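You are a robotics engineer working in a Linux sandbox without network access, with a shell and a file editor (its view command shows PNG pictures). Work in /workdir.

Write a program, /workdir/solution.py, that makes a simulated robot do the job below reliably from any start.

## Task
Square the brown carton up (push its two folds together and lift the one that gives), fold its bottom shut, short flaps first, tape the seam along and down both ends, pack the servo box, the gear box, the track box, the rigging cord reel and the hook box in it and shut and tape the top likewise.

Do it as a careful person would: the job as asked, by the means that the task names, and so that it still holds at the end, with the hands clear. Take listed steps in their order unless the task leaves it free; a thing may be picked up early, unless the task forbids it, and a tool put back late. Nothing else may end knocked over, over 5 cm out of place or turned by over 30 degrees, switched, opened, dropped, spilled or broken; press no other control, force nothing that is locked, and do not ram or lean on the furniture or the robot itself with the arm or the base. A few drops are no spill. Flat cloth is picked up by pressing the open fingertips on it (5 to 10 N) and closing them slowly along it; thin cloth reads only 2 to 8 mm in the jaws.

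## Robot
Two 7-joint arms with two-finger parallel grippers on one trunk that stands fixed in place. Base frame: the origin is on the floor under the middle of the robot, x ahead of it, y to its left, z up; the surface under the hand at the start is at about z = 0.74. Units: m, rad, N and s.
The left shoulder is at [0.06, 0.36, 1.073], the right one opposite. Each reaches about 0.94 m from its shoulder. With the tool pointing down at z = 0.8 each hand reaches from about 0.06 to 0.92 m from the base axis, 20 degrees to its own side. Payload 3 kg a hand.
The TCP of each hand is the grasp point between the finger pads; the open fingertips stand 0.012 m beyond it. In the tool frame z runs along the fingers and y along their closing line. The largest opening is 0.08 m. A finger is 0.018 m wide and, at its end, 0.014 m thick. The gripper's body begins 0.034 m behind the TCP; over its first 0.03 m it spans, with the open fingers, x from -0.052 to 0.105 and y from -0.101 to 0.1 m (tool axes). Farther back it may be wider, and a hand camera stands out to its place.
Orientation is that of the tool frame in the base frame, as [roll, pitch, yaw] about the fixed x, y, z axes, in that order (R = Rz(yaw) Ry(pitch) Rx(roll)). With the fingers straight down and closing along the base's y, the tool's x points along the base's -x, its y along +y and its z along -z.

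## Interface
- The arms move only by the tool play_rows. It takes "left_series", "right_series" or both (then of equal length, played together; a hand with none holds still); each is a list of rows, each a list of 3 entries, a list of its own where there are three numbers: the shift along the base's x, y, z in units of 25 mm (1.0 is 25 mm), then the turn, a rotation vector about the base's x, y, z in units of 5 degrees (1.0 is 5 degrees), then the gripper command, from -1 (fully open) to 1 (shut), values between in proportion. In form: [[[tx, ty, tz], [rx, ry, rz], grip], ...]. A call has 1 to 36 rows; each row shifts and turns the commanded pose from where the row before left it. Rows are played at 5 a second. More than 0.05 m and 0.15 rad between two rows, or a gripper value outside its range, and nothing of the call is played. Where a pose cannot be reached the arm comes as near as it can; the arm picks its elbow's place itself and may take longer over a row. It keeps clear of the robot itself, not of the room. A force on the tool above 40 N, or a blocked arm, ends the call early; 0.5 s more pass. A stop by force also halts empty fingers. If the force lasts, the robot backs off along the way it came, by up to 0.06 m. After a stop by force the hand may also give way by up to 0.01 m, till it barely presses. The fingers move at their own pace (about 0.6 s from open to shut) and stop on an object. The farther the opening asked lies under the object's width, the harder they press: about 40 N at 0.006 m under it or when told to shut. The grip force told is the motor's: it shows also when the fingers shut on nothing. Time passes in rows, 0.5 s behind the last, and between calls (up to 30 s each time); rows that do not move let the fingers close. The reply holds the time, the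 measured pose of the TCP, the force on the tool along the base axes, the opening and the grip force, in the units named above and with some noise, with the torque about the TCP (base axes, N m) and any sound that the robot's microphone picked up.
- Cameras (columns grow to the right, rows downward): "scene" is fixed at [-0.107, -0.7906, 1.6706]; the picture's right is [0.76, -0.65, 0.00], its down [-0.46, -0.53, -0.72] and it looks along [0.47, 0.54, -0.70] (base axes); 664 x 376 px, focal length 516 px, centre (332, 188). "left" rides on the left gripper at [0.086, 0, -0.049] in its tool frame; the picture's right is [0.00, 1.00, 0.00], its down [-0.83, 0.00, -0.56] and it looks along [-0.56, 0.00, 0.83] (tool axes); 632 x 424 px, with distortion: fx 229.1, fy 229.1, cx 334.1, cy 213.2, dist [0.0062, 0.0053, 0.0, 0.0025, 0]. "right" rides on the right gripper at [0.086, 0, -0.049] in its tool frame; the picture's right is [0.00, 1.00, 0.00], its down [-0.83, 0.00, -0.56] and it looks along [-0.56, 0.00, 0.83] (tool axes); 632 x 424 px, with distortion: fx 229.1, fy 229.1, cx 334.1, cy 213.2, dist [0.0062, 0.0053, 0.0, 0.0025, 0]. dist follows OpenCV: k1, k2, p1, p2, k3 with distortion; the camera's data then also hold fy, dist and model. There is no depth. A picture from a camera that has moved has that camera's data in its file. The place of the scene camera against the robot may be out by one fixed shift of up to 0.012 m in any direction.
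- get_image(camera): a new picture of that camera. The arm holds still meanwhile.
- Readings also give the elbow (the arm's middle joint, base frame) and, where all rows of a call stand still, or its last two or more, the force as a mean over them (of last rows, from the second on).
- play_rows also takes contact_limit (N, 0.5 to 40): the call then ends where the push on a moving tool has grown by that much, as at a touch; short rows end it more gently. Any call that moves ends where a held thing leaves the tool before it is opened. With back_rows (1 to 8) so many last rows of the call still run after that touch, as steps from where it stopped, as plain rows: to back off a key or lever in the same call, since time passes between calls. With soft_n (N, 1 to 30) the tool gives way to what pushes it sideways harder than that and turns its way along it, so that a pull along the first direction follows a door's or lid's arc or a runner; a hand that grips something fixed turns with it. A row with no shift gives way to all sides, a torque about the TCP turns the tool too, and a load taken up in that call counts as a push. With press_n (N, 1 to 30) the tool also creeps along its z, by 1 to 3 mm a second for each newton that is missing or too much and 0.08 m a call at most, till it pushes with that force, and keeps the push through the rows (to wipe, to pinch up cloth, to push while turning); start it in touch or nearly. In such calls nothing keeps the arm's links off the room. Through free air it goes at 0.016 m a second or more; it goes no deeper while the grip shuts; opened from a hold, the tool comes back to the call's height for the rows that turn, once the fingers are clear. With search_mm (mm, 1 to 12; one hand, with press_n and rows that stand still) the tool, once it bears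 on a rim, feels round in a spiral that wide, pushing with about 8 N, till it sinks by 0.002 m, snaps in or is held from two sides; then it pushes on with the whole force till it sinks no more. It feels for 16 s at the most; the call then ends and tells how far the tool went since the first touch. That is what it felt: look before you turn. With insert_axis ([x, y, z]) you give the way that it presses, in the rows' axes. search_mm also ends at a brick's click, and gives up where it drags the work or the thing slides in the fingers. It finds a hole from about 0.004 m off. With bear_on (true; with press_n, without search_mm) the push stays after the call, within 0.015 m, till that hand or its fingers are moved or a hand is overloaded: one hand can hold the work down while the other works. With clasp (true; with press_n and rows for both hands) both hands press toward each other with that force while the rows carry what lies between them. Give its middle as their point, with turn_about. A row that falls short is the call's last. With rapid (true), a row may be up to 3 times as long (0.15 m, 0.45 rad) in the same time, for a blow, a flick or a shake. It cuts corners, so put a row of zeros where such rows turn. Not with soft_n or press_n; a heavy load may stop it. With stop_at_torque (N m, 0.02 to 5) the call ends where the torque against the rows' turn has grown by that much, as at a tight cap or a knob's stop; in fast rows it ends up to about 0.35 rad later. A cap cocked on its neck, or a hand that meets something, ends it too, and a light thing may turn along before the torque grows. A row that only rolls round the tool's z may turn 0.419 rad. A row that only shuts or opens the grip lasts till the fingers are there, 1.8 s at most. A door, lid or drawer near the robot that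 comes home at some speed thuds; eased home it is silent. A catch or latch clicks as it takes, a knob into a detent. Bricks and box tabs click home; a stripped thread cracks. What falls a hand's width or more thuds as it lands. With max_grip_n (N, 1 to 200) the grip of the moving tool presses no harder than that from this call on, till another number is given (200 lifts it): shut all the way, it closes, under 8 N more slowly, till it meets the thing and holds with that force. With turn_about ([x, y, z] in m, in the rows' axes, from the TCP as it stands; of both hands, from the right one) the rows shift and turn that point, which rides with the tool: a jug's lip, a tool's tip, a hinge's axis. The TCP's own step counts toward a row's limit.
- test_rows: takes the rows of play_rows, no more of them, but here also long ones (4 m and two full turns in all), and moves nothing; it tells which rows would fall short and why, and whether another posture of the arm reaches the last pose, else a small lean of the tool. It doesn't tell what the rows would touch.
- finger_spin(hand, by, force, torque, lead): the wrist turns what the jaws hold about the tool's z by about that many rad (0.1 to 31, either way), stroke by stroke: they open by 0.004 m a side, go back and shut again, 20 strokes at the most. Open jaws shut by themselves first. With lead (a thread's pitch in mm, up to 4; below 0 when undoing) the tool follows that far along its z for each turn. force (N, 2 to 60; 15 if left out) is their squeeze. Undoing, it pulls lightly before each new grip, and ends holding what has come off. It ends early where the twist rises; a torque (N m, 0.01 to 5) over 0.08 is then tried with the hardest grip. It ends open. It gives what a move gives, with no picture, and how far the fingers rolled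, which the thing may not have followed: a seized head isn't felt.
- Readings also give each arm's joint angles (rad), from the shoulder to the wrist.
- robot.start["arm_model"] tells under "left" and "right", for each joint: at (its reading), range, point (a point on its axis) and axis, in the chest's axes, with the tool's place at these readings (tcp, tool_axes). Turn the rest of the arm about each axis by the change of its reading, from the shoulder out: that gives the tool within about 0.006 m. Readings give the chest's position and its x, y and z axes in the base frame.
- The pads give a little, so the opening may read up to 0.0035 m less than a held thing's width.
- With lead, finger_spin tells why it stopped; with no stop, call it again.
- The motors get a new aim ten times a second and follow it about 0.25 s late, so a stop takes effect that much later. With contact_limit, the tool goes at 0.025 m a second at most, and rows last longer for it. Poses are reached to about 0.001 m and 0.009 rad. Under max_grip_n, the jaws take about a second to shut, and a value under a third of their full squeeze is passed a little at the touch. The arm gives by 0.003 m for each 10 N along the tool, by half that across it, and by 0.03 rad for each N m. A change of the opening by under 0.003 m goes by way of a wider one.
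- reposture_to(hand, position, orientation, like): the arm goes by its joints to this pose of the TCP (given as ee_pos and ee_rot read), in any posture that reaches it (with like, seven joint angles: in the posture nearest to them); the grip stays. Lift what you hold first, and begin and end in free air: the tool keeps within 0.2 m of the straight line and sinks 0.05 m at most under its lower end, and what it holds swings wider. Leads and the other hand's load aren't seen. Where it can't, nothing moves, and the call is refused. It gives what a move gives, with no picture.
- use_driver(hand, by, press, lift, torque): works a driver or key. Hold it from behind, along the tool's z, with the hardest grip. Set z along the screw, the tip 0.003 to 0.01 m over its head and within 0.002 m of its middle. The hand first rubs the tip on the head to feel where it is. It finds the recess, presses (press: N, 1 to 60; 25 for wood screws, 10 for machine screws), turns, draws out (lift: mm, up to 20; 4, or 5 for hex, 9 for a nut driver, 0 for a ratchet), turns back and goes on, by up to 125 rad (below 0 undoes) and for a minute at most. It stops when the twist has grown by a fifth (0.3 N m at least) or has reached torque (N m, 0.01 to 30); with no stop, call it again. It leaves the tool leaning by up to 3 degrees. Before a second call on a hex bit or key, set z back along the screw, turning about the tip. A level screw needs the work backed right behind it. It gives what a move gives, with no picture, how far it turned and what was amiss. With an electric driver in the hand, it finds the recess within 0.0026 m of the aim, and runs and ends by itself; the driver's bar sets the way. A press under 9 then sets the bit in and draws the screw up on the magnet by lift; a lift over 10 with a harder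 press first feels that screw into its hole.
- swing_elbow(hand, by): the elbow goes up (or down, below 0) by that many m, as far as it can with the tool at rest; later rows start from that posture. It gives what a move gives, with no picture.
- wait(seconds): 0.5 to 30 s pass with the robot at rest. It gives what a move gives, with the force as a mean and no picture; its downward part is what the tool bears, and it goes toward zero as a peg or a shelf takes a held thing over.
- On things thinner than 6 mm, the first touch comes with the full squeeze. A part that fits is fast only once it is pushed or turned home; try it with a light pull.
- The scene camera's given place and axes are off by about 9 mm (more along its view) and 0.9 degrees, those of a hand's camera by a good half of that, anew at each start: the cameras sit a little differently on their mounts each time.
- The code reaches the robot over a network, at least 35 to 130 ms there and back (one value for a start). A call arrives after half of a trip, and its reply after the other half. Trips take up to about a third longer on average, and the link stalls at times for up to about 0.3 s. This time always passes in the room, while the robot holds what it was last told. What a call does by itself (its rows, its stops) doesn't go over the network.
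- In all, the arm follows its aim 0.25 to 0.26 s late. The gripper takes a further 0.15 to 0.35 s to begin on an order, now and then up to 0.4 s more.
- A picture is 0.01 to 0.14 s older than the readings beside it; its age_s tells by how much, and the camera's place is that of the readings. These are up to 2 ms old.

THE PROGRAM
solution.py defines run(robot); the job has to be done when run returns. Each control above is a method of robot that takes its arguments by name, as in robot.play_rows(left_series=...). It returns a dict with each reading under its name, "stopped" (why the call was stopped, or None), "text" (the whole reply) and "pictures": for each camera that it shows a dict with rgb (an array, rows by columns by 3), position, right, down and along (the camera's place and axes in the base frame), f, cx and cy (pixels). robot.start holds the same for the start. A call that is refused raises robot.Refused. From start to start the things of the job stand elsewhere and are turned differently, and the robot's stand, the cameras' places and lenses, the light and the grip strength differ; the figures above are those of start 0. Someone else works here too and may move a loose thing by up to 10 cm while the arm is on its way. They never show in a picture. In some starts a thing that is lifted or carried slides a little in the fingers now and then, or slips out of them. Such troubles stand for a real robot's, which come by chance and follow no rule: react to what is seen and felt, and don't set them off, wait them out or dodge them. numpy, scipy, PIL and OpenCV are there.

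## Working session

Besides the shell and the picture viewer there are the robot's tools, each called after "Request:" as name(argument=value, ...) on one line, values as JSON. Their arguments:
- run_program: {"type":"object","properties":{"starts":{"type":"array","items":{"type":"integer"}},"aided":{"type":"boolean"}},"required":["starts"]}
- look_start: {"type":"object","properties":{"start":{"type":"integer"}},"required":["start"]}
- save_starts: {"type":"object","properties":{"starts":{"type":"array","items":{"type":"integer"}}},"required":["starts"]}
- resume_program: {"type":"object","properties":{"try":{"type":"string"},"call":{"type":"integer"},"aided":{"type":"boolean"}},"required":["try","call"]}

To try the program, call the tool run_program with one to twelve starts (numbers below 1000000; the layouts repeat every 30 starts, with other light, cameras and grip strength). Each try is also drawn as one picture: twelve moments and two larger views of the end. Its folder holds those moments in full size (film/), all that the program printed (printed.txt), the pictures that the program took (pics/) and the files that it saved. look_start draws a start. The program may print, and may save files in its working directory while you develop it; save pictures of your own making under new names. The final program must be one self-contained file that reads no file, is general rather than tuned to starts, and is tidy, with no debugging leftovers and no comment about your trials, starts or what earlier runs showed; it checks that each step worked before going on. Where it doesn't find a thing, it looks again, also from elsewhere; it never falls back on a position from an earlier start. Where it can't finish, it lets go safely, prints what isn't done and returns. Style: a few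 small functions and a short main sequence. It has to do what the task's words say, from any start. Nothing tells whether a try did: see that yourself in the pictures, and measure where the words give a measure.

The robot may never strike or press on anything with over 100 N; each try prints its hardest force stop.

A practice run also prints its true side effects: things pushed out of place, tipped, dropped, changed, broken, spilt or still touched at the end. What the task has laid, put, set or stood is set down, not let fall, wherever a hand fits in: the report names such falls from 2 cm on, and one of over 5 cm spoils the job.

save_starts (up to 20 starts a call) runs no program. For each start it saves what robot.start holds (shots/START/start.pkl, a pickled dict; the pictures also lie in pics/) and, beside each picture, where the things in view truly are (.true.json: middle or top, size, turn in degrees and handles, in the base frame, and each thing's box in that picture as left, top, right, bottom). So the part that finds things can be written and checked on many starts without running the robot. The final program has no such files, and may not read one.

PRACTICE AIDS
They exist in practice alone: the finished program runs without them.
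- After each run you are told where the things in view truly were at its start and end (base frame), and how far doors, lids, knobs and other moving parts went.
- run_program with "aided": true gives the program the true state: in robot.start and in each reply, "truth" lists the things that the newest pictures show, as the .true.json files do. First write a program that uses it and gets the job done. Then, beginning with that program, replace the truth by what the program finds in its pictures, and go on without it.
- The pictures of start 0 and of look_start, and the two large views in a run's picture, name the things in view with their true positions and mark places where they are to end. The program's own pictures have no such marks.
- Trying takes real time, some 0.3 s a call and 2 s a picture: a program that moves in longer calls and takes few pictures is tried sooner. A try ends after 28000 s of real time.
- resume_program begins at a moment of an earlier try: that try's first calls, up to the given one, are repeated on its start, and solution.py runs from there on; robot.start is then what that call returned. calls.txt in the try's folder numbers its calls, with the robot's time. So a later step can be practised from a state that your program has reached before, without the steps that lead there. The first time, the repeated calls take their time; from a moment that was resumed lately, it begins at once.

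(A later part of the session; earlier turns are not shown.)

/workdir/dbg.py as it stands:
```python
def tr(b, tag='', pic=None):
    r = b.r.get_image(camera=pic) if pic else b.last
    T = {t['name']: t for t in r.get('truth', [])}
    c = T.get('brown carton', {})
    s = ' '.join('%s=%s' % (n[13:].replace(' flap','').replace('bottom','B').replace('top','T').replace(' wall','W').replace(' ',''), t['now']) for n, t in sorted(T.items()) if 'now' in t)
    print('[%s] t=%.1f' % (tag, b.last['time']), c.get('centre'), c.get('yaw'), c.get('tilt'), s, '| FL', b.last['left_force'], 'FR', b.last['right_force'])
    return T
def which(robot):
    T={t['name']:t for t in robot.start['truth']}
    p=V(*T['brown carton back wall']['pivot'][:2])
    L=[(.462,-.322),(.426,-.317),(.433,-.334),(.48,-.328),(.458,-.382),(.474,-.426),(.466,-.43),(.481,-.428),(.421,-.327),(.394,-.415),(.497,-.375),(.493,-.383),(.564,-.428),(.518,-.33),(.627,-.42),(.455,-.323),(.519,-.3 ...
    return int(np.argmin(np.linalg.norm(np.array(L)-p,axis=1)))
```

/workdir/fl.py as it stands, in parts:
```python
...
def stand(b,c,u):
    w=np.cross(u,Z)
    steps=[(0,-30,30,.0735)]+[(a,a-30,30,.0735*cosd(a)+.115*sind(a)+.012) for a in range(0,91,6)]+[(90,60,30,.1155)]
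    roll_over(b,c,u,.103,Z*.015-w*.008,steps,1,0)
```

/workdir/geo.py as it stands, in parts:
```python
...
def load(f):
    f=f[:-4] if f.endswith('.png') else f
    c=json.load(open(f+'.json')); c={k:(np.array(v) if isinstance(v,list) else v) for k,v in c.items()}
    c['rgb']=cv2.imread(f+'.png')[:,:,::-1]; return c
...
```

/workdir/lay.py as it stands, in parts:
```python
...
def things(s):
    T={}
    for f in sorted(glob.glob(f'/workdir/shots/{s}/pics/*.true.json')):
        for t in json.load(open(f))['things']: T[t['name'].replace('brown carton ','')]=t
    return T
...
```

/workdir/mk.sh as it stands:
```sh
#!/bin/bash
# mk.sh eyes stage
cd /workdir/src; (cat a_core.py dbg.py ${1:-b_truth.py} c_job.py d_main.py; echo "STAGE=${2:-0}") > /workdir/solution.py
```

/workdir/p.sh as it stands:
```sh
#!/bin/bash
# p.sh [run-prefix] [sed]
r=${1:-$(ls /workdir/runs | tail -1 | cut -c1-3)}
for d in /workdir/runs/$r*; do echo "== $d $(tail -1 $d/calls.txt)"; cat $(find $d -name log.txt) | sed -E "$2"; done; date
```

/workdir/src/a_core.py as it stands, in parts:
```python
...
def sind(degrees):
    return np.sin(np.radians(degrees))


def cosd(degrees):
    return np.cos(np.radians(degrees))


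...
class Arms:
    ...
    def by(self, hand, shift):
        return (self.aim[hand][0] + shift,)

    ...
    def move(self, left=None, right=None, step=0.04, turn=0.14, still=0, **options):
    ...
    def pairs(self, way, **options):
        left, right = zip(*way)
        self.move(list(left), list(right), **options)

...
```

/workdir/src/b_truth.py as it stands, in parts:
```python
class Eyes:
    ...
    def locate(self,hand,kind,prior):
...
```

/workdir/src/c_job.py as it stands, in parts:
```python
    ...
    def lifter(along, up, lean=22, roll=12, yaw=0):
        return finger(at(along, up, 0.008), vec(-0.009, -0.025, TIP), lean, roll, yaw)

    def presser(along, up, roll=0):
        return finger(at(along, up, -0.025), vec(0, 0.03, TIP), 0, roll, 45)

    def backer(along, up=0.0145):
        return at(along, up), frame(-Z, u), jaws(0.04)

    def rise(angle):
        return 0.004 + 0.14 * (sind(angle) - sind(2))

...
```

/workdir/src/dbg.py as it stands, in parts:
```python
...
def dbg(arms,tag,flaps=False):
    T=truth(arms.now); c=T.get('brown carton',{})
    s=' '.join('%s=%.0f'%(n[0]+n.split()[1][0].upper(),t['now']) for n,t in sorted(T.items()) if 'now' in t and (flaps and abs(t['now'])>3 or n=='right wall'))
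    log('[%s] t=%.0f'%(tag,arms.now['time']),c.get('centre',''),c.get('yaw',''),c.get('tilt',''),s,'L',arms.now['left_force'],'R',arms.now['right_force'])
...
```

```bash
cd /workdir && cat src/c_job.py src/d_main.py
```

```text
# ---------------------------------------------------------------- the carton

def square_up(arms, carton):
    """Pushes the folds together, lifts the right one and bends the walls past square so that they rest square."""
    c, u = carton
    w = np.cross(u, Z)

    def at(along, up, across=0.0):
        return vec(c[0], c[1], TABLE) + u * along + Z * up + w * across

    def finger(point, on_finger, lean, roll, yaw):
        R = rot(Z, -yaw) @ rot(u, roll) @ frame(-Z * cosd(lean) - u * sind(lean), -u)
        return point - R @ on_finger, R, jaws(0.05)

    def lifter(along, up, lean=22, roll=12, yaw=0):
        return finger(at(along, up, 0.008), vec(-0.009, -0.025, TIP), lean, roll, yaw)

    def presser(along, up, roll=0):
        return finger(at(along, up, -0.025), vec(0, 0.03, TIP), 0, roll, 45)

    def backer(along, up=0.0145):
        return at(along, up), frame(-Z, u), jaws(0.04)

    def rise(angle):
        return 0.004 + 0.14 * (sind(angle) - sind(2))

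    def opening(angle):
        ease = 0.011 * np.interp(angle, [8, 14, 20, 40], [0, 0.4, 0.6, 0.85])
        return backer(0.098 + ease - 0.14 * (1 - cosd(angle))), lifter(-0.233 - ease, rise(angle))

    def raising(angle):
        f = np.interp(angle, [45, 84], [0, 1])
        return (backer(-0.04 + 0.14 * cosd(angle) + max(0.0075, 0.047 - 0.0685 * cosd(angle)),
                       max(0.0145, 0.0685 * sind(angle) - 0.036)),
                lifter(-0.2425 + 0.002 * f, rise(angle) - 0.003 * f, 22 - 22 * f, 12 + 3 * f, 45 * f))

    def leaning(angle, press):
        return presser(-0.197 - 0.14 * cosd(angle), 0.0065 + 0.14 * sind(angle) - press)

    beside = backer(0.113), lifter(-0.248, 0.004)
    arms.pairs([[shifted(p, Z * 0.1) for p in beside]])
    arms.pairs([beside], step=0.02)
    arms.pairs([(backer(0.098), lifter(-0.233, 0.004))], step=0.003, still=2)
    dbg(arms, 'pushed')
    arms.pairs([opening(a) for a in (4, 6, 8, 10, 12, 14, 17, 20, 24, 28, 32, 36, 40, 45)], step=0.02, still=2)
    dbg(arms, '45')
    arms.pairs([raising(a) for a in range(48, 94, 3)], step=0.02, still=2)
    dbg(arms, '93')
    arms.move([arms.by('left', u * 0.005)], [presser(-0.197, 0.145, 8), presser(-0.197, 0.1425)],
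              step=0.003, turn=0.05, still=2)
    dbg(arms, 'cap')
    arms.move([arms.by('left', u * 0.05 + Z * 0.01), arms.by('left', u * 0.15 + Z * 0.2)], step=0.03)
    arms.move(right=[leaning(a, 0.004) for a in range(93, 136, 3)], step=0.02, still=10)
    dbg(arms, 'over')
    arms.move(right=[leaning(a, 0) for a in range(135, 99, -3)], step=0.02, still=2)
    arms.move(right=[arms.by('right', Z * 0.01 - u * 0.01), arms.by('right', Z * 0.02 - u * 0.05)], step=0.005)
    arms.park()


def clamp(middle, axis, half, line, tilt, camera, gap=-0.003):
    """Both hands' poses on two opposite walls; axis points to the left hand, line rolls the hands about it."""
    poses = []
    for inward in (-axis, axis):
        below = rot(axis, line) @ -Z
        z = inward * cosd(tilt) + below * sind(tilt)
        tips = middle - inward * (half + gap + 0.009 * abs(sind(tilt)))
        poses.append((tips - z * TIP, frame(z, -camera * below), jaws(0.052)))
    return poses


def carry(arms, open_first, way, open_last):
    """Takes the carton between both hands, follows the way and lets go."""
    arms.pairs([[(p + Z * 0.13, frame(-Z, R[:, 0] + R[:, 2] * 0.3 * np.sign(R[2, 0])), g) for p, R, g in open_first],
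                [shifted(p, Z * 0.09) for p in open_first], open_first])
    arms.pairs(way[:1], step=0.004, still=2)
    dbg(arms, 'clamp')
    arms.pairs(way[1:-1], step=0.02)
    dbg(arms, 'carried')
    arms.pairs(way[-1:], step=0.003, still=2)
    dbg(arms, 'down')
    arms.pairs([open_last], step=0.01)
    arms.park()


def upturn(arms, carton, spot):
    """Rolls the lying carton onto its top flaps, with its length along y."""
    c, u = carton
    grasp = Z * 0.015 - np.cross(u, Z) * 0.008

    def poses(roll, lift=0.012, gap=-0.003):
        axis = heading(np.interp(roll, [0, 90], [bearing(u), 90]))
        middle = c + (spot - c) * roll / 90
        middle[2] = TABLE + 0.0735 * cosd(roll) + UPTURNED * sind(roll) + lift
        offset = rot(axis, roll) @ rot(Z, bearing(axis) - bearing(u)) @ grasp
        return clamp(middle + offset, axis, 0.103, roll - 30, 30, 1, gap)

    carry(arms, poses(0, 0, 0.022), [poses(0, 0)] + [poses(a) for a in range(0, 91, 6)] + [poses(90, 0)],
          poses(90, 0, 0.022))


def turn_over(arms, carton, spot):
    """Rolls the carton from its top flaps onto its taped bottom, with its length along x."""
    c, u = carton

    def poses(f, height, roll, gap=-0.002):
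        middle = c + (spot - c) * f
        middle[2] = TABLE + height
        return clamp(middle, heading(90 + bearing(u) * (1 - f)), 0.0715, roll, 36 * cosd(roll), -1, gap)

    way = [poses(f, UPTURNED + 0.055 * f, 0) for f in np.linspace(0, 1, 6)]
    way += [poses(1, np.interp(a, [130, 180], [0.171, 0.125]), a) for a in range(6, 181, 6)]
    way += [poses(1, UPRIGHT + 0.01, 180), poses(1, UPRIGHT + 0.002, 180)]
    carry(arms, poses(0, UPTURNED, 0, 0.02), way, poses(1, UPRIGHT + 0.002, 180, 0.02))


def slide_round(arms, carton, spot, yaw):
    """Pinches a standing long flap and slides the carton to the spot, its length along the given yaw."""
    c, u = carton

    def pinch(f):
        along = heading(bearing(u) + (yaw - bearing(u)) * f)
        p = c + (spot - c) * f + np.cross(along, Z) * 0.0715
        return vec(p[0], p[1], c[2] + 0.095), frame(-Z, -along)

    p, R = pinch(0)
    arms.move(right=[(p + Z * 0.07, R, jaws(0.05)), (p,)])
    arms.squeeze('right', 1)
    dbg(arms, 'pinch %.4f' % arms.opening('right'))
    arms.move(right=[pinch(f) for f in np.linspace(0.1, 1, 10)], step=0.015, turn=0.07, still=2)
    dbg(arms, 'slid')
    arms.squeeze('right', jaws(0.04))
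    arms.move(right=[arms.by('right', Z * 0.08)])


def on_flap(hinge, inward, angle, reach, tilt, opening, gap=0.0):
    """Pose with the fingertips on the outside of a flap folded in by angle, reach from its hinge."""
    z = inward * cosd(tilt) - Z * sind(tilt)
    normal = inward * cosd(angle) - Z * sind(angle)
    tips = hinge + reach * (inward * sind(angle) + Z * cosd(angle))
    tips -= normal * (0.003 + gap + 0.009 * abs(sind(angle - tilt)))
    return tips - z * TIP, frame(z, Z), jaws(opening)


def fold_pair(arms, poses, furthest, gap, seconds):
    """Both hands fold two opposite flaps together and hold them there to set the creases."""
    ready = poses(0, 0.02)
    arms.pairs([[shifted(p, Z * 0.09) for p in poses(0, 0.05)], ready])
    arms.pairs([poses(a, 0) for a in range(0, furthest, 5)], step=0.008)
    arms.pairs([poses(furthest, gap)], step=0.003, still=2)
    dbg(arms, 'folded', True)
    arms.wait(seconds)
    arms.pairs([poses(a, 0) for a in range(furthest, 19, -10)] + [ready], step=0.015)
    arms.park()


def fold_short_flaps(arms, carton):
    c, u = carton

    def poses(angle, gap):
        reach = np.interp(angle, [0, 60, 90, 135], [0.035, 0.03, 0.027, 0.022])
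        tilt = np.interp(angle, [100, 135], [30, 46])
        return [on_flap(c + out * HALF_LENGTH + Z * 0.0425, -out, angle, reach, tilt, 0.06, gap) for out in (u, -u)]

    fold_pair(arms, poses, 135, -0.006, 30)


def fold_long_flaps(arms, carton):
    c, u = carton
    side = np.cross(Z, u)

    def poses(angle, gap):
        reach = np.interp(angle, [0, 40, 90], [0.055, 0.05, 0.035])
        return [on_flap(c + out * HALF_WIDTH + Z * 0.046, -out, angle, reach, 40, 0.076, gap) for out in (side, -side)]

    fold_pair(arms, poses, 90, -0.002, 5)


# ---------------------------------------------------------------- taping

def gun_pose(roller, ahead, lean):
    """Tool pose that puts the roller there, with the handle leaning ahead by lean."""
    x = Z * cosd(lean) + ahead * sind(lean)
    R = frame(np.cross(ahead, Z), x)
    return roller - R @ ROLLER, R


def take_gun(arms, gun):
    c, u = gun
    grasp = c - u * 0.05 - np.cross(Z, u) * 0.016 - Z * 0.002, frame(-Z, -u)
    arms.move(right=[(*shifted(grasp, Z * 0.08), jaws(0.055))])
    arms.move(right=[grasp], step=0.02)
    arms.squeeze('right', 1)
    arms.move(right=[shifted(grasp, Z * 0.03)], step=0.01)
    arms.move(right=[shifted(grasp, Z * 0.22)], step=0.03)
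    dbg(arms, 'gun %.4f' % arms.opening('right'))
    return grasp


def return_gun(arms, grasp):
    arms.move(right=[shifted(grasp, Z * 0.22), shifted(grasp, Z * 0.015)])
    arms.move(right=[shifted(grasp, Z * 0.001)], step=0.004, still=2)
    dbg(arms, 'gun down')
    arms.squeeze('right', jaws(0.05))
    arms.move(right=[shifted(grasp, Z * 0.2)])


def tape_seam(arms, carton):
    """One strip up the far end, along the seam and down the near end, while the left hand holds the carton."""
    c, u = carton
    top, ahead, side = c + Z * UPRIGHT, -u, np.cross(Z, u)

    def gun(along, up, lean):
        return gun_pose(top + ahead * along + Z * up, ahead, lean)

    def roller():
        p, R = arms.pose('right')
        return p + R @ ROLLER

    def roll(into, force, along, up, lean):
        """Presses the roller on a face and rolls it to the given place on that face."""
        arms.move(right=[()], still=11, press_n=force, insert_axis=into.tolist())
        goal = top + ahead * along + Z * up
        goal += into * ((roller() - goal) @ into)
        arms.move(right=[gun_pose(goal, ahead, lean)], step=0.005, press_n=force, insert_axis=into.tolist())
        dbg(arms, 'roll %s %s' % (((roller() - top) @ np.column_stack([ahead, side, Z])).round(4), arms.heard))

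    def ease_off(by):
        arms.move(right=[arms.by('right', by)], step=0.004, still=1)
        arms.aim['right'] = arms.pose('right')

    def astride(up):
        return top + ahead * 0.07 + Z * (up + TIP), frame(-Z, ahead), jaws(0.056)

    def sideways(up):
        return shifted(on_flap(top + u * 0.02 + side * HALF_WIDTH - Z * 0.003, -side, 90, 0.025, 45, 0.06), Z * up)

    arms.move([astride(0.09), astride(0.045)], [gun_pose(top - side * 0.22 + Z * 0.1, ahead, 50),
                                                gun_pose(top - side * 0.2 + u * 0.07 + Z * 0.07, ahead, 10)])
    arms.move([astride(-0.005)], step=0.005, still=2)
    dbg(arms, 'astride', True)
    arms.move(right=[gun(-0.13, 0.05, 5), gun(-0.128, -0.055, 5), gun(-0.119, -0.055, 5)], step=0.025)
    roll(ahead, 4.8, 0, 0, 5)
    ease_off(u * 0.008)
    arms.move(right=[gun(-0.113, 0.014, 8), gun(-0.102, 0.02, 10), gun(-0.095, 0.018, 10)], step=0.006)
    roll(-Z, 8, -0.07, 0, 10)
    arms.move([astride(0.04)], step=0.01)
    arms.move([astride(0.08), shifted(astride(0.13), side * 0.22), shifted(sideways(0.1), side * 0.15)])
    roll(-Z, 8, 0.085, 0, 20)
    arms.move([sideways(0.06), sideways(0.01)])
    arms.move([sideways(-0.005)], step=0.004, still=2)
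    dbg(arms, 'sideways', True)
    roll(-Z, 8, 0.1, 0, 20)
    ease_off(Z * 0.005)
    arms.move(right=[gun(0.112, 0.014, 25), gun(0.125, 0.006, 54), gun(0.121, -0.007, 54)], step=0.006, turn=0.1)
    roll(u, 4.8, 0, -0.055, 54)
    roll(u, 4.8, 0, -0.055, 35)
    ease_off(ahead * 0.015)
    arms.move(right=[gun(0.14, 0.06, 25)], step=0.02)
    arms.move([sideways(0.03)], step=0.01)
    arms.move([shifted(sideways(0.15), side * 0.15)], [gun_pose(top - side * 0.22 + Z * 0.1, ahead, 50)])


# ---------------------------------------------------------------- packing

def pack(arms, good, size, slot):
    c, u = good
    R = frame(-Z, u)
    grasp = vec(c[0], c[1], BOARD + size[2] - 0.005)
    arms.move([(grasp + Z * 0.07, R, jaws(size[1] + 0.026))])
    arms.move([(grasp,)], step=0.02)
    arms.squeeze('left', 1)
    arms.move([(vec(c[0], c[1], slot[2] + 0.08),)], step=0.03)
    dbg(arms, 'good %.4f' % arms.opening('left'))
    arms.move([(slot + Z * 0.08, frame(-Z, Y))], step=0.03)
    arms.move([(slot,)], step=0.015, still=1)
    dbg(arms, 'slot')
    arms.squeeze('left', jaws(size[1] + 0.008))
    arms.move([(slot + Z * 0.08,)])


GOODS = {'gear box': ((0.056, 0.05, 0.024), (0, 0.033)),
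         'servo box': ((0.062, 0.044, 0.026), (0, -0.031)),
         'track box': ((0.084, 0.036, 0.028), (-0.05, 0)),
         'hook box': ((0.07, 0.034, 0.03), (0.05, -0.026)),
         'rigging cord reel': ((0.044, 0.044, 0.028), (0.048, 0.037))}


def shut(arms, eyes, carton, spot, gun):
    carton = eyes.locate('right', 'open', carton)
    fold_short_flaps(arms, carton)
    carton = eyes.locate('right', 'half', carton)
    slide_round(arms, carton, spot, 25)
    carton = eyes.locate('right', 'half', (vec(*spot[:2], carton[0][2]), heading(25)))
    fold_long_flaps(arms, carton)
    gun = eyes.locate('right', 'gun', gun)
    grasp = take_gun(arms, gun)
    carton = eyes.locate('left', 'roof', carton)
    tape_seam(arms, carton)
    return_gun(arms, grasp)
    arms.park()
    return eyes.locate('right', 'shut', carton)


def job(arms, eyes, stage=0):
    arms.park()
    leaflet = eyes.locate('right', 'leaflet', (vec(0.72, -0.2, TABLE), Y))
    foot = leaflet[0]
    spot = vec(np.clip(0.485, foot[0] - 0.255, foot[0] - 0.17), foot[1] + 0.06, TABLE)
    gun = vec(foot[0] - 0.19, foot[1] - 0.29, BOARD + 0.029), X
    carton = vec(*spot[:2], TABLE + UPTURNED), Y
    if stage < 1:
        carton = eyes.locate('right', 'flat', (foot + vec(-0.19, 0.085, 0), Y))
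        square_up(arms, carton)
        carton = eyes.locate('right', 'tube', carton)
        upturn(arms, carton, spot - Y * 0.03)
    if stage < 2:
        carton = shut(arms, eyes, (vec(spot[0], spot[1] - 0.03, TABLE + UPTURNED), Y), spot, gun)
        turn_over(arms, carton, spot - Y * 0.02)
    carton = vec(spot[0], spot[1] - 0.02, TABLE + UPRIGHT), X
    if stage < 3:
        for name, (size, (along, across)) in GOODS.items():
            carton = eyes.locate('left', 'open', carton)
            good = eyes.locate('left', name, (vec(foot[0] - 0.21, foot[1] + 0.315, BOARD), Y))
            c, u = carton
            pack(arms, good, size, c + u * along + np.cross(Z, u) * across + Z * 0.088)
        carton = eyes.locate('left', 'open', carton)
        arms.park()
    if stage < 4:
        carton = eyes.locate('right', 'open', carton)
        slide_round(arms, carton, spot - Y * 0.03, 90)
    shut(arms, eyes, (vec(spot[0], spot[1] - 0.03, TABLE + UPRIGHT), Y), spot, gun)
    arms.park()


def run(robot):
    arms = Arms(robot)
    try:
        job(arms, Eyes(arms), STAGE)
    except Trouble as trouble:
        log('TROUBLE', trouble)
        dbg(arms, 'end', True)
```

```bash
cd /workdir && cat sq.py; ls runs; cat runs/017_start3/log.txt | head -60
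```

```text
def square(b,c,u,w,hold=2):
    loc=lambda h:((b.pos(h)-c)@np.column_stack([u,w,Z])).round(4)
    P=lambda a,z,s=0:c+u*a+Z*z+w*s
    def hand(p,pt,lean,roll,yaw):
        R=rot(Z,-yaw)@rot(u,roll)@frame(-Z*cosd(lean)-u*sind(lean),-u)
        return (p-R@pt,R,-.25)
    E=lambda a,z,lean=22,roll=12,yaw=0:hand(P(a,z,.008),V(-.009,-.025,.012),lean,roll,yaw)
    K=lambda a,z,roll:hand(P(a,z,-.025),V(0,.03,.012),0,roll,45)
    RL=frame(-Z,u)
    L=P(.113,.0145); Rr,RR,g=E(-.248,.004)
    b.go(left=[(L+Z*.1,RL,0)],right=[(Rr+Z*.1,RR,g)])
    b.go(left=[(L,RL)],right=[(Rr,RR)],v=.02)
    b.go(left=b.by('left',-u*.015),right=b.by('right',u*.015),v=.003,still=2)
    tr(b,'pre',flaps=False)
    lw,rw=[],[]
    for th,rel in [(4,0),(6,0),(8,0),(10,.2),(12,.3),(14,.4),(17,.5),(20,.6),(24,.65),(28,.7),(32,.75),(36,.8),(40,.85),(45,.85)]:
        lw.append((P(.098+rel*.011-.14*(1-cosd(th)),.0145),)); rw.append(E(-.233-rel*.011,.004+.14*(sind(th)-sind(2))))
    b.go(left=lw,right=rw,v=.02,still=2); lw,rw=[],[]
    tr(b,th,'scene',flaps=False); log('   ',loc('left'),loc('right'))
    left=lambda th:(P(-.04+.14*cosd(th)+max(.0075,.047-.0685*cosd(th)),max(.0145,.0685*sind(th)-.036)),)
    for th in range(48,94,3):
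        f=np.interp(th,[45,84],[0,1])
        lw.append(left(th)); rw.append(E(-.2425+.002*f,.004-.003*f+.14*(sind(th)-sind(2)),22-22*f,12+3*f,45*f))
    b.go(left=lw,right=rw,v=.02,still=2)
    tr(b,th,'scene',flaps=False); log('   ',loc('left'),loc('right'))
    b.go(left=b.by('left',u*.005),right=[K(-.197,.145,8),K(-.197,.1425,0)],v=.003,w=.05,still=2); tr(b,'cap',flaps=False); log('   ',loc('left'),loc('right'))
    b.go(left=b.by('left',u*.05+Z*.01)+b.by('left',u*.15+Z*.2),v=.03)
    T=tr(b,'leftoff',flaps=False)
    arc=lambda th,d:K(-.197-.14*cosd(th),.0065+.14*sind(th)-d,0)
    for ths in (range(93,112,3),range(114,136,3)):
        b.go(right=[arc(t,.004) for t in ths],v=.02,still=2); tr(b,ths[-1],flaps=False); log('   ',loc('right'))
    b.last=b.r.wait(seconds=hold); tr(b,'held',flaps=False)
    for ths in (range(135,113,-3),range(111,99,-3)):
        b.go(right=[arc(t,0) for t in ths],v=.02,still=2); tr(b,ths[-1],flaps=False)
    b.go(right=b.by('right',-u*.01+Z*.01)+b.by('right',-u*.05+Z*.02),v=.005)
    b.go(right=[(V(.42,-.42,1.1),DOWN)],left=[(V(.45,.2,1.1),DOWN)])
    tr(b,'rel','scene')
def boxpose(b):
    """centre, long axis, tube axis (toward top flaps) from the truth"""
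    b.pic('scene'); T=truth(b.seen)
    for cam in ('right','left'):
        if 'back wall' not in T or 'right wall' not in T: b.pic(cam); T.update(truth(b.seen))
    r,k=T['right wall'],T['back wall']
    ax=V(*r['axis']); B=V(*r['pivot']); C=V(*k['pivot']); u=unit(V(*k['centre'])-C)
    d=(C-B)-u*np.dot(C-B,u); u=unit(u-unit(d)*.0015/.1)
    return (B+C)/2+u*.1,u,-unit(ax),r['now']
def flap_pose(hinge,n,f,s,t,g=-.5,back=0):
    z=n*cosd(t)-Z*sind(t); N=n*cosd(f)-Z*sind(f)
    tip=hinge+s*(n*sind(f)+Z*cosd(f))-N*(.003+back+.009*abs(sind(f-t)))
    return (tip-z*.012,frame(z,Z),g)
003_start0
004_start0
005_start3
006_start3
007_start11
007_start3
007_start4
008_start3
009_start3
010_start3
011_start3
012_start3
013_start3
014_start3
015_start3
016_start3
017_start3
018_start3
019_start3
020_start3
021_start3
022_start3
023_start3
024_start3
025_start3
026_start3
027_start3
028_start3
029_start3
030_start3
031_start3
032_start3
033_start3
034_start3
035_start3
[pre] t=6.6 [0.478, -0.089, 0.742] -89.0 0 bW=178 lW=2 rW=2 | FL [-3.8, 22.6, 9.6] FR [2.4, -22.6, 2.7]
[45] t=10.3 [0.479, -0.13, 0.742] -90.0 0 bW=135 lW=45 rW=45 | FL [-1.0, 4.3, 1.2] FR [0.8, -2.7, 1.9]
    [0.0684 0.0005 0.0139] [-0.2478 -0.0145  0.1183]
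[93] t=14.6 [0.482, -0.237, 0.742] -90.0 0 bW=87 lW=93 rW=93 | FL [-0.5, 14.7, 3.1] FR [1.1, -11.7, 3.8]
    [0.0085 0.0019 0.0322] [-0.2361 -0.0126  0.1571]
[cap] t=17.4 [0.489, -0.261, 0.742] -86.0 0 bW=78 lW=102 rW=102 | FL [0.8, 1.6, 0.4] FR [0.5, 0.2, 3.1]
    [0.0087 0.0004 0.0326] [-0.2184 -0.004   0.1562]
[leftoff] t=20.0 [0.489, -0.261, 0.742] -86.0 0 bW=78 lW=102 rW=102 | FL [0.2, -0.7, -0.5] FR [0.4, -0.8, 2.6]
[111] t=22.4 [0.49, -0.25, 0.742] -87.0 0 bW=66 lW=114 rW=114 | FL [-0.7, -0.3, 1.3] FR [-0.2, -0.1, 0.9]
    [-0.1688 -0.0046  0.147 ]
[135] t=25.0 [0.492, -0.244, 0.742] -88.0 0 bW=45 lW=135 rW=135 | FL [0.0, 0.7, 0.5] FR [-0.3, -5.0, 12.4]
    [-0.1199 -0.0027  0.1181]
[held] t=27.5 [0.492, -0.244, 0.742] -87.0 0 bW=45 lW=135 rW=135 | FL [-0.1, 0.2, -0.5] FR [-0.7, -3.7, 11.6]
[114] t=30.1 [0.491, -0.244, 0.742] -87.0 0 bW=68 lW=112 rW=112 | FL [-0.9, 0.9, 0.7] FR [-1.7, -0.6, 1.3]
[102] t=31.9 [0.491, -0.244, 0.742] -87.0 0 bW=80 lW=100 rW=100 | FL [0.7, -0.1, 0.6] FR [0.1, -0.3, 2.9]
[rel] t=37.9 [0.491, -0.244, 0.742] -87.0 0 bB=0 bT=0 bW=93 rB=0 rT=-0 rW=87 | FL [-1.7, 0.3, -0.1] FR [-0.3, -0.2, -0.1]
[ 0.492  -0.2476  0.8135] [-0.0399  0.9992  0.005 ] [ 0.9992  0.04   -0.    ] 87.1
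[clamp] t=46.6 [0.491, -0.246, 0.742] -87.0 0 bB=0 bW=91 lB=-0 lT=-0 lW=89 rB=0 rW=89 | FL [-0.9, 6.6, 0.7] FR [0.8, -7.5, 0.4]
[rolled] t=51.2 [0.421, -0.25, 0.858] -88.0 90 bB=0 bW=89 lB=0 lT=-0 lW=91 rB=0 rT=-0 rW=91 | FL [0.3, 9.3, -0.5] FR [1.3, -9.5, 0.1]
[done] t=58.4 [0.42, -0.25, 0.856] -88.0 90 bB=0 bW=90 fB=0 lB=0 rB=0 rT=-0 rW=90 | FL [0.2, 0.5, -0.7] FR [0.9, -0.2, -0.8]
(array([ 0.4925, -0.247 ,  0.856 ]), array([-0.025 ,  0.9997,  0.    ]), array([-0., -0., -1.]), 90.4)
```

```bash
cd /workdir && ./p.sh 035; ls runs/035_start3 runs/035_start3/film; cat runs/035_start3/calls.txt | cut -c1-200; cat mont.py; cat lib1.py | head -80
```

```text
== /workdir/runs/035_start3 11 23.9 s play_rows
LOOK leaflet [ 0.6535 -0.175   0.74  ] 90 moved [-0.0665  0.025 ] 
LOOK flat [ 0.478 -0.088  0.74 ] 91 moved [0.0145 0.002 ] 
[pushed] t=13 [0.477, -0.089, 0.742] -89.0 0 rW=2 L [-2.9, 25.3, 7.6] R [1.6, -22.3, 2.5]
[45] t=17 [0.478, -0.13, 0.742] -89.0 0 rW=45 L [-1.6, 4.4, 0.3] R [0.3, -4.4, 2.6]
[93] t=21 [0.482, -0.214, 0.742] -89.0 0 rW=80 L [-0.9, 24.6, 6.1] R [2.4, -17.9, 9.4]
  TXT t=24 ['stopped in row 11 (right hand): the force on the tool passed its limit at 40 N (the readings are from after the stop); the commanded pose is now the measured one'] stopped in row 11 (right hand): the force on the tool passed its limit at 40 N (the readings are from after the stop); the commanded pose is now the measured one
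TROUBLE stopped in row 11 (right hand): the force on the tool passed its limit at 40 N (the readings are from after the stop); the commanded pose is now the measured one
[end] t=24 [0.487, -0.226, 0.742] -86.0 0 bW=144 lW=36 rW=36 L [0.3, -1.9, -0.7] R [0.0, -0.9, -0.7]
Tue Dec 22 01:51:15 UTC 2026
runs/035_start3:
calls.txt
film
film.png
log.txt
look01.pkl
look02.pkl
pics
printed.txt
solution.py

runs/035_start3/film:
00_0s.png
01_0s.png
02_6s.png
03_6s.png
04_6s.png
05_13s.png
06_13s.png
07_21s.png
08_21s.png
09_21s.png
10_24s.png
11_24s.png
1 2.2 s play_rows
2 4.7 s play_rows
3 4.8 s get_image
4 6.3 s play_rows
5 6.4 s get_image
6 9.5 s play_rows
7 11.1 s play_rows
8 13.0 s play_rows
9 16.8 s play_rows
10 21.0 s play_rows
11 23.9 s play_rows
import sys,cv2,numpy as np
# usage: mont.py out cols scale files...
out,cols,sc=sys.argv[1],int(sys.argv[2]),float(sys.argv[3])
ims=[]
for f in sys.argv[4:]:
    flip=f.endswith('@'); f=f.rstrip('@')
    im=cv2.imread(f)
    if flip: im=im[::-1,::-1].copy()
    im=cv2.resize(im,None,fx=sc,fy=sc,interpolation=cv2.INTER_CUBIC if sc>1 else cv2.INTER_AREA)
    cv2.putText(im,f.split('/')[-1][:-4],(4,14),0,0.5,(0,255,255),1)
    ims.append(im)
H=max(i.shape[0] for i in ims);W=max(i.shape[1] for i in ims)
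ims=[cv2.copyMakeBorder(i,0,H-i.shape[0],0,W-i.shape[1],0) for i in ims]
while len(ims)%cols: ims.append(np.zeros_like(ims[0]))
cv2.imwrite(out,np.vstack([np.hstack(ims[i:i+cols]) for i in range(0,len(ims),cols)]))
import numpy as np, cv2, json, pickle
from scipy.spatial.transform import Rotation as Rot, Slerp
np.set_printoptions(precision=4, suppress=True, linewidth=160)
X, Y, Z = np.eye(3)
HANDS=('left','right')
_log=open('log.txt','w')
def log(*a): print(*a,file=_log,flush=True)
def V(*a): return np.array(a, float)
def unit(v): return np.asarray(v,float)/np.linalg.norm(v)
def rot(axis, deg): return Rot.from_rotvec(unit(axis)*np.radians(deg)).as_matrix()
def frame(z, x):
    z = unit(z); x = unit(x - z*np.dot(x, z)); return np.column_stack([x, np.cross(z, x), z])
def sind(a): return np.sin(np.radians(a))
def cosd(a): return np.cos(np.radians(a))
DOWN = frame(-Z, -X)
class Bot:
    def __init__(s, robot):
        s.r = robot; s.last = robot.start
        s.grip = {h: (1 if s.last[h+'_finger_force']>5 else 1 - 2*min(1, s.last[h+'_opening']/0.08)) for h in HANDS}
        s.cmd = {}
        for h in HANDS: s.sync(h)
    def sync(s,h): s.cmd[h]=(s.pos(h),s.ori(h))
    def pos(s, h): return np.array(s.last[h+'_ee_pos'])
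    def ori(s, h): return Rot.from_euler('xyz', s.last[h+'_ee_rot']).as_matrix()
    def rows(s, h, way, v, w):
        (p, R), g = s.cmd[h], s.grip[h]
        out = []
        for q in way:
            p1 = p if q[0] is None else np.array(q[0],float); R1 = R if len(q)<2 or q[1] is None else q[1]
            if len(q)>2 and q[2] is not None: g = q[2]
            rv = Rot.from_matrix(R1@R.T).as_rotvec()
            n = max(1, int(np.ceil(max(np.linalg.norm(p1-p)/v, np.linalg.norm(rv)/w)-1e-6)))
            out += [[list((p1-p)/n/0.025), list(np.degrees(rv)/n/5), float(g)]]*n
            p, R = p1, R1
        s.grip[h] = g; s.cmd[h]=(p,R)
        return out
    def go(s, left=None, right=None, v=0.04, w=0.14, still=0, **kw):
        ser = {h: s.rows(h, way, v, w) for h, way in (('left',left),('right',right)) if way}
        n = max(map(len, ser.values()))+still
        for h in ser: ser[h] = ser[h] + [[[0,0,0],[0,0,0],s.grip[h]]]*(n-len(ser[h]))
        for i in range(0, n, 36):
            s.last = s.r.play_rows(**{h+'_series': r[i:i+36] for h, r in ser.items()}, **kw)
            if s.last['stopped']:
                log('STOP', s.last['stopped'][:150])
                for h in ser: s.sync(h)
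                break
            extra=[l for l in s.last['text'].split('\n') if not l.startswith(('time','left_','right_','chest','left joints','right joints','stops so'))]
            if extra: log('TXT',extra)
        for h in ser:
            e=np.linalg.norm(s.pos(h)-s.cmd[h][0]); er=Rot.from_matrix(s.ori(h)@s.cmd[h][1].T).magnitude()
            if e>.008+.0005*np.linalg.norm(s.last[h+'_force']) or er>.08: log('OFF',h,s.pos(h)-s.cmd[h][0],round(er,3),s.last[h+'_joint angles']); s.sync(h)
        return s.last
    def by(s,h,d,g=None): return [(s.cmd[h][0]+d,None,g)]
    def pic(s, cam):
        s.seen = s.r.get_image(camera=cam)
        return s.seen['pictures'][cam]
def truth(r): return {t['name'].replace('brown carton ',''): t for t in r.get('truth', [])}
def tr(b, tag='', pic=None, flaps=True):
    if pic: b.pic(pic)
    T = truth(b.seen if pic else b.last)
    c = T.get('brown carton', {})
    s = ' '.join('%s=%.0f' % (n[0]+n.split()[1][0].upper(), t['now']) for n, t in sorted(T.items()) if 'now' in t and (flaps or 'wall' in n))
    log('[%s] t=%.1f' % (tag, b.last['time']), c.get('centre'), c.get('yaw'), c.get('tilt'), s, '| FL', b.last['left_force'], 'FR', b.last['right_force'])
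    return T
def which(robot):
    p=V(*truth(robot.start)['back wall']['pivot'][:2])
    L=[(.462,-.322),(.426,-.317),(.433,-.334),(.48,-.328),(.458,-.382),(.474,-.426),(.466,-.43),(.481,-.428),(.421,-.327),(.394,-.415),(.497,-.375),(.493,-.383),(.564,-.428),(.518,-.33),(.627,-.42),(.455,-.323),(.519,-.321),(.544,-.331),(.591,-.416),(.494,-.431),(.616,-.431),(.459,-.37),(.675,-.361),(.515,-.376),(.447,-.326),(.599,-.427),(.58,-.274),(.431,-.377),(.42,-.263),(.43,-.325)]
    return int(np.argmin(np.linalg.norm(np.array(L)-p,axis=1)))
def cframe(T):
    c=V(*T['brown carton']['centre']); c[2]=.74; a=np.radians(T['brown carton']['yaw'])
    u=-V(np.cos(a),np.sin(a),0); return c,u,np.cross(u,Z)
```

```bash
cd /workdir && python3 mont.py v/a.png 2 1.2 runs/035_start3/film/05_13s.png runs/035_start3/film/07_21s.png runs/035_start3/film/10_24s.png runs/035_start3/film/02_6s.png; ls runs/017_start3/pics runs/017_start3/film
```

```text
runs/017_start3/film:
00_0s.png
01_7s.png
02_15s.png
03_20s.png
04_28s.png
05_38s.png
06_38s.png
07_47s.png
08_51s.png
09_58s.png
10_58s.png
11_59s.png

runs/017_start3/pics:
000_left.json
000_left.png
000_right.json
000_right.png
000_scene.json
000_scene.png
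006_scene.json
006_scene.png
008_scene.json
008_scene.png
021_scene.json
021_scene.png
022_scene.json
022_scene.png
027_scene.json
027_scene.png
029_scene.json
029_scene.png
034_scene.json
034_scene.png
035_scene.json
035_scene.png
```

View /workdir/v/a.png

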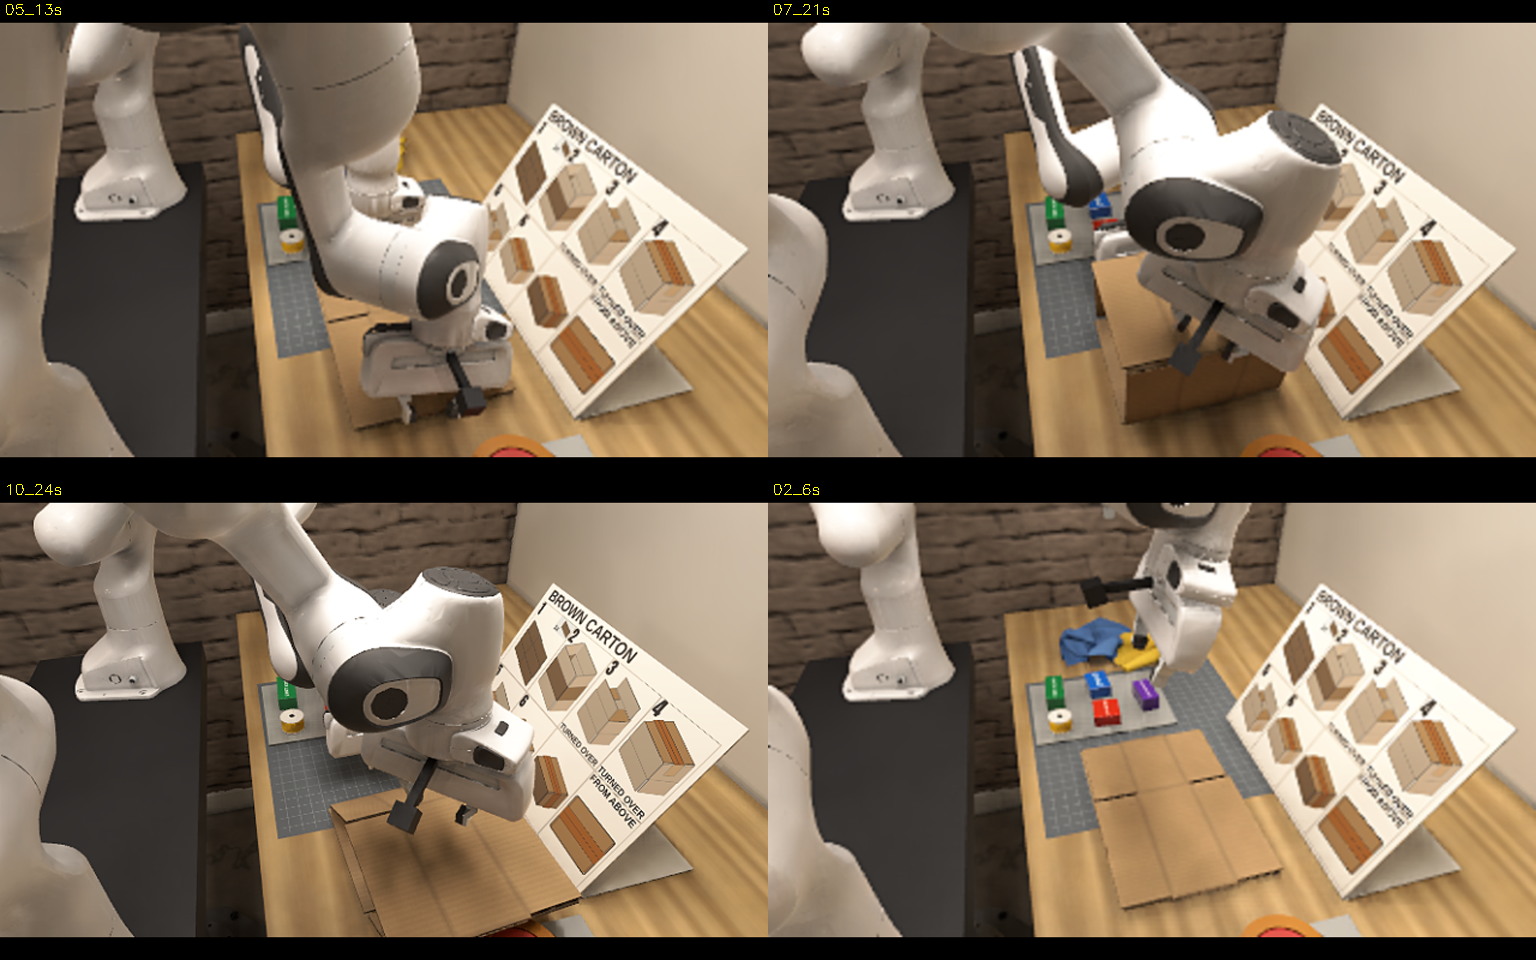

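```bash
cd /workdir && cat lay.py | head -40; python3 - <<'E'
import json,glob,numpy as np
import matplotlib
E
python3 - <<'E'
import json,glob,numpy as np
d=json.load(open('/workdir/shots/3/pics/000_scene.true.json'))
print(type(d), d.keys() if isinstance(d,dict) else len(d))
for t in (d if isinstance(d,list) else d.get('things',[])): print({k:v for k,v in t.items() if k in('name','centre','top','size','yaw')})
E
```

```text
import json,glob,numpy as np
np.set_printoptions(precision=3,suppress=True,linewidth=200)
def things(s):
    T={}
    for f in sorted(glob.glob(f'/workdir/shots/{s}/pics/*.true.json')):
        for t in json.load(open(f))['things']: T[t['name'].replace('brown carton ','')]=t
    return T
if __name__=='__main__':
  for s in range(30):
    T=things(s); o='%2d '%s
    k=T['back wall']; C=np.array(k['pivot'][:2]); u=np.array(k['centre'][:2])-C; u/=np.linalg.norm(u); w=np.array([u[1],-u[0]])
    o+='C %s yaw %4.0f '%(C,np.degrees(np.arctan2(-u[0],u[1])))
    g=T.get('red tape gun')
    if g:
        a=np.radians(g['yaw']); gx=np.array([np.cos(a),np.sin(a)]); gx*=np.sign(gx[0]); gy=np.array([-gx[1],gx[0]]); r=np.array(g['centre'][:2])+.041*gx+.009*gy
        o+='gun %s %3.0f roll u %.3f w %.3f '%(np.array(g['centre'][:2]),g['yaw'],(r-C)@u,(r-C)@w)
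    if 'goods board' in T: o+=' board %s %3.0f'%(np.array(T['goods board']['centre'][:2]),T['goods board']['yaw'])
    print(o)
<class 'dict'> dict_keys(['time_s', 'things'])
{'name': 'brown carton', 'centre': [0.478, -0.088, 0.742], 'size': [0.2, 0.091, 0.004], 'yaw': -89.0}
{'name': 'servo box', 'centre': [0.428, 0.194, 0.759], 'size': [0.062, 0.044, 0.026], 'yaw': -87.0}
{'name': 'brown carton inside', 'top': [0.438, -0.088, 0.813], 'size': [0.188, 0.128], 'yaw': -89.0}
{'name': 'gear box', 'centre': [0.427, 0.094, 0.758], 'size': [0.056, 0.05, 0.024], 'yaw': -96.0}
{'name': 'track box', 'centre': [0.338, 0.187, 0.76], 'size': [0.084, 0.036, 0.028], 'yaw': -94.0}
{'name': 'rigging cord reel', 'centre': [0.337, 0.085, 0.76], 'size': [0.044, 0.044, 0.028], 'yaw': 89.0}
{'name': 'hook box', 'centre': [0.514, 0.128, 0.761], 'size': [0.07, 0.034, 0.03], 'yaw': -85.0}
{'name': 'brown carton back wall', 'centre': [0.479, -0.228, 0.751]}
{'name': 'yellow duster', 'centre': [0.585, 0.359, 0.756]}
{'name': 'brown carton back top flap', 'centre': [0.56, -0.227, 0.751]}
{'name': 'blue bench towel', 'centre': [0.445, 0.39, 0.756]}
{'name': 'brown carton right wall', 'centre': [0.479, -0.258, 0.744]}
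{'name': 'brown carton right top flap', 'centre': [0.557, -0.257, 0.744]}
{'name': 'goods board', 'centre': [0.422, 0.144, 0.743], 'size': [0.2, 0.27, 0.006], 'yaw': -91.0}
{'name': 'brown carton back bottom flap', 'centre': [0.398, -0.228, 0.751]}
{'name': 'brown carton right bottom flap', 'centre': [0.402, -0.258, 0.744]}Traceback (most recent call last):
  File "<stdin>", line 2, in <module>
ModuleNotFoundError: No module named 'matplotlib'
```

```bash
cd /workdir && cat > lay2.py <<'E'
from lay import *
G=['servo box','gear box','track box','rigging cord reel','hook box']
for s in range(30):
    T=things(s)
    k=T['back wall']; C=np.array(k['pivot'][:2]); u=np.array(k['centre'][:2])-C; u/=np.linalg.norm(u); w=np.array([u[1],-u[0]])
    c=C+u*.24
    def corners(t):
        a=np.radians(t['yaw']); x=np.array([np.cos(a),np.sin(a)]); y=np.array([-x[1],x[0]])
        return [np.array(t['centre'][:2])+i*x*t['size'][0]/2+j*y*t['size'][1]/2 for i in(-1,1) for j in(-1,1)]
    P=[((p-c)@u,(p-c)@w) for n in G if n in T for p in corners(T[n])]
    near=min(P) if P else None
    o='%2d c %s yaw %3.0f goods(%d) nearest u %.3f w %.3f'%(s,c,np.degrees(np.arctan2(-u[0],u[1])),len(P)//4,*(near or (0,0)))
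    if 'goods board' in T: o+=' board u %.3f'%min((p-c)@u for p in corners(T['goods board']))
    g=T.get('red tape gun')
    if g:
        a=np.radians(g['yaw']); gx=np.array([np.cos(a),np.sin(a)]); gx*=np.sign(gx[0]); gy=np.array([-gx[1],gx[0]]); r=np.array(g['centre'][:2])+.041*gx+.009*gy
        o+=' | roll u %.3f w %.3f gun %s'%((r-c)@u,(r-c)@w,np.array(g['centre'][:2]))
    for n in T:
        if 'leaflet' in n: o+=' leaf %s'%np.array(T[n]['centre'][:2])
    print(o)
E
python3 lay2.py
```

```text
 0 c [ 0.424 -0.085] yaw   9 goods(5) nearest u 0.141 w 0.042 board u 0.102 leaf [ 0.75  -0.175]
 1 c [ 0.424 -0.077] yaw   1 goods(5) nearest u 0.141 w -0.035 board u 0.118 leaf [ 0.746 -0.184]
 2 c [ 0.426 -0.094] yaw   2 goods(5) nearest u 0.147 w 0.037
 3 c [ 0.478 -0.088] yaw   1 goods(5) nearest u 0.152 w -0.117 board u 0.129
 4 c [ 0.472 -0.142] yaw  -3 goods(5) nearest u 0.135 w -0.115 board u 0.113 | roll u -0.340 w 0.097 gun [ 0.508 -0.496] leaf [ 0.788 -0.23 ]
 5 c [ 0.491 -0.187] yaw  -4 goods(5) nearest u 0.137 w -0.182 board u 0.118 leaf [ 0.75  -0.275]
 6 c [ 0.483 -0.191] yaw  -4 goods(5) nearest u 0.141 w -0.113 board u 0.122 | roll u -0.330 w 0.078 gun [ 0.498 -0.539]
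 7 c [ 0.483 -0.188] yaw  -1 goods(5) nearest u 0.141 w -0.036
 8 c [ 0.479 -0.094] yaw -14 goods(5) nearest u 0.120 w -0.169
 9 c [ 0.435 -0.179] yaw -10 goods(5) nearest u 0.124 w -0.115 board u 0.101 leaf [ 0.75  -0.275]
10 c [ 0.524 -0.136] yaw  -6 goods(5) nearest u 0.140 w -0.097 board u 0.119
11 c [ 0.505 -0.143] yaw  -3 goods(5) nearest u 0.148 w -0.170 board u 0.129 | roll u -0.338 w 0.014 gun [ 0.461 -0.491] leaf [ 0.754 -0.221]
12 c [ 0.605 -0.191] yaw -10 goods(5) nearest u 0.133 w -0.136 board u 0.111
13 c [ 0.494 -0.091] yaw   6 goods(5) nearest u 0.141 w 0.057 board u 0.108 leaf [ 0.8   -0.175]
14 c [ 0.56 -0.19] yaw  16 goods(5) nearest u 0.140 w 0.060 | roll u -0.349 w -0.050 gun [ 0.569 -0.548]
15 c [ 0.431 -0.084] yaw   6 goods(5) nearest u 0.143 w 0.047 board u 0.115 leaf [ 0.75  -0.175]
16 c [ 0.512 -0.081] yaw   2 goods(5) nearest u 0.146 w 0.020 | roll u -0.389 w 0.034 gun [ 0.517 -0.479]
17 c [ 0.554 -0.091] yaw  -2 goods(5) nearest u 0.137 w -0.125 | roll u -0.366 w 0.055 gun [ 0.552 -0.459]
18 c [ 0.541 -0.181] yaw  12 goods(5) nearest u 0.135 w 0.067 board u 0.093
19 c [ 0.499 -0.191] yaw  -1 goods(5) nearest u 0.139 w -0.124 board u 0.119
20 c [ 0.609 -0.191] yaw   2 goods(5) nearest u 0.145 w -0.107
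21 c [ 0.502 -0.134] yaw -10 goods(5) nearest u 0.129 w -0.120
22 c [ 0.584 -0.139] yaw  22 goods(5) nearest u 0.123 w 0.189
23 c [ 0.465 -0.141] yaw  12 goods(5) nearest u 0.147 w 0.025 board u 0.107
24 c [ 0.507 -0.094] yaw -14 goods(5) nearest u 0.101 w -0.200 leaf [ 0.75  -0.175]
25 c [ 0.573 -0.188] yaw   6 goods(5) nearest u 0.139 w 0.036 board u 0.108
26 c [ 0.518 -0.042] yaw  15 goods(5) nearest u 0.158 w 0.029 board u 0.111
27 c [ 0.482 -0.142] yaw -12 goods(5) nearest u 0.133 w -0.114 board u 0.111 leaf [ 0.8   -0.225]
28 c [ 0.489 -0.033] yaw -17 goods(5) nearest u 0.098 w -0.182 board u 0.072 leaf [ 0.751 -0.137]
29 c [ 0.43  -0.085] yaw  -0 goods(5) nearest u 0.138 w 0.034 board u 0.115 leaf [ 0.75  -0.175]
```

```bash
cd /workdir && python3 - <<'E'
s=open('src/c_job.py').read()
a=s.index("    def raising(angle):"); b=s.index("    beside = backer")
s=s[:a]+'''    def hinge(angle):
        """The right wall's foot: slid along while a finger pushes it, then left to stand."""
        return np.interp(angle, [45, 55], [-0.141, -0.21])

    def raising(angle):
        f = np.interp(angle, [45, 84], [0, 1])
        return (backer(hinge(angle) + 0.2 + max(0.0075, 0.047 - 0.0685 * cosd(angle)),
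                       max(0.0145, 0.0685 * sind(angle) - 0.036)),
                lifter(hinge(angle) - 0.14 * cosd(angle) - 0.0025 + 0.002 * f, rise(angle) - 0.003 * f,
                       22 - 22 * f, 12 + 3 * f, 45 * f))

    def leaning(angle, press, roll=0):
        return presser(hinge(angle) + 0.044 - 0.14 * cosd(angle), 0.0065 + 0.14 * sind(angle) - press, roll)

'''+s[b:]
s=s.replace('''    arms.pairs([raising(a) for a in range(48, 94, 3)], step=0.02, still=2)
    dbg(arms, '93')
    arms.move([arms.by('left', u * 0.005)], [presser(-0.197, 0.145, 8), presser(-0.197, 0.1425)],
              step=0.003, turn=0.05, still=2)
    dbg(arms, 'cap')
    arms.move([arms.by('left', u * 0.05 + Z * 0.01), arms.by('left', u * 0.15 + Z * 0.2)], step=0.03)
    arms.move(right=[leaning(a, 0.004) for a in range(93, 136, 3)], step=0.02, still=10)
''','''    arms.pairs([raising(a) for a in range(46, 56)], step=0.02, still=2)
    dbg(arms, '55')
    arms.pairs([raising(a) for a in range(58, 77, 2)], step=0.02, still=2)
    dbg(arms, '76')
    arms.pairs([raising(a) for a in range(78, 93, 2)], step=0.02, still=2)
    dbg(arms, '92')
    arms.move([arms.by('left', u * 0.005)], [leaning(93, 0.0015, 8), leaning(93, 0.004)], step=0.003, turn=0.05, still=2)
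    dbg(arms, 'cap')
    arms.move([arms.by('left', u * 0.03 + Z * 0.04), arms.by('left', u * 0.15 + Z * 0.2)], step=0.03)
    arms.move(right=[leaning(a, 0.004) for a in range(93, 136, 3)], step=0.02, still=10)
''')
open('src/c_job.py','w').write(s)
s=open('src/d_main.py').read()
s=s.replace("carton = eyes.locate('right', 'tube', carton)","carton = eyes.locate('right', 'tube', (carton[0] - carton[1] * 0.11, carton[1]))")
open('src/d_main.py','w').write(s)
E
./mk.sh
```

```text
(no output)
```

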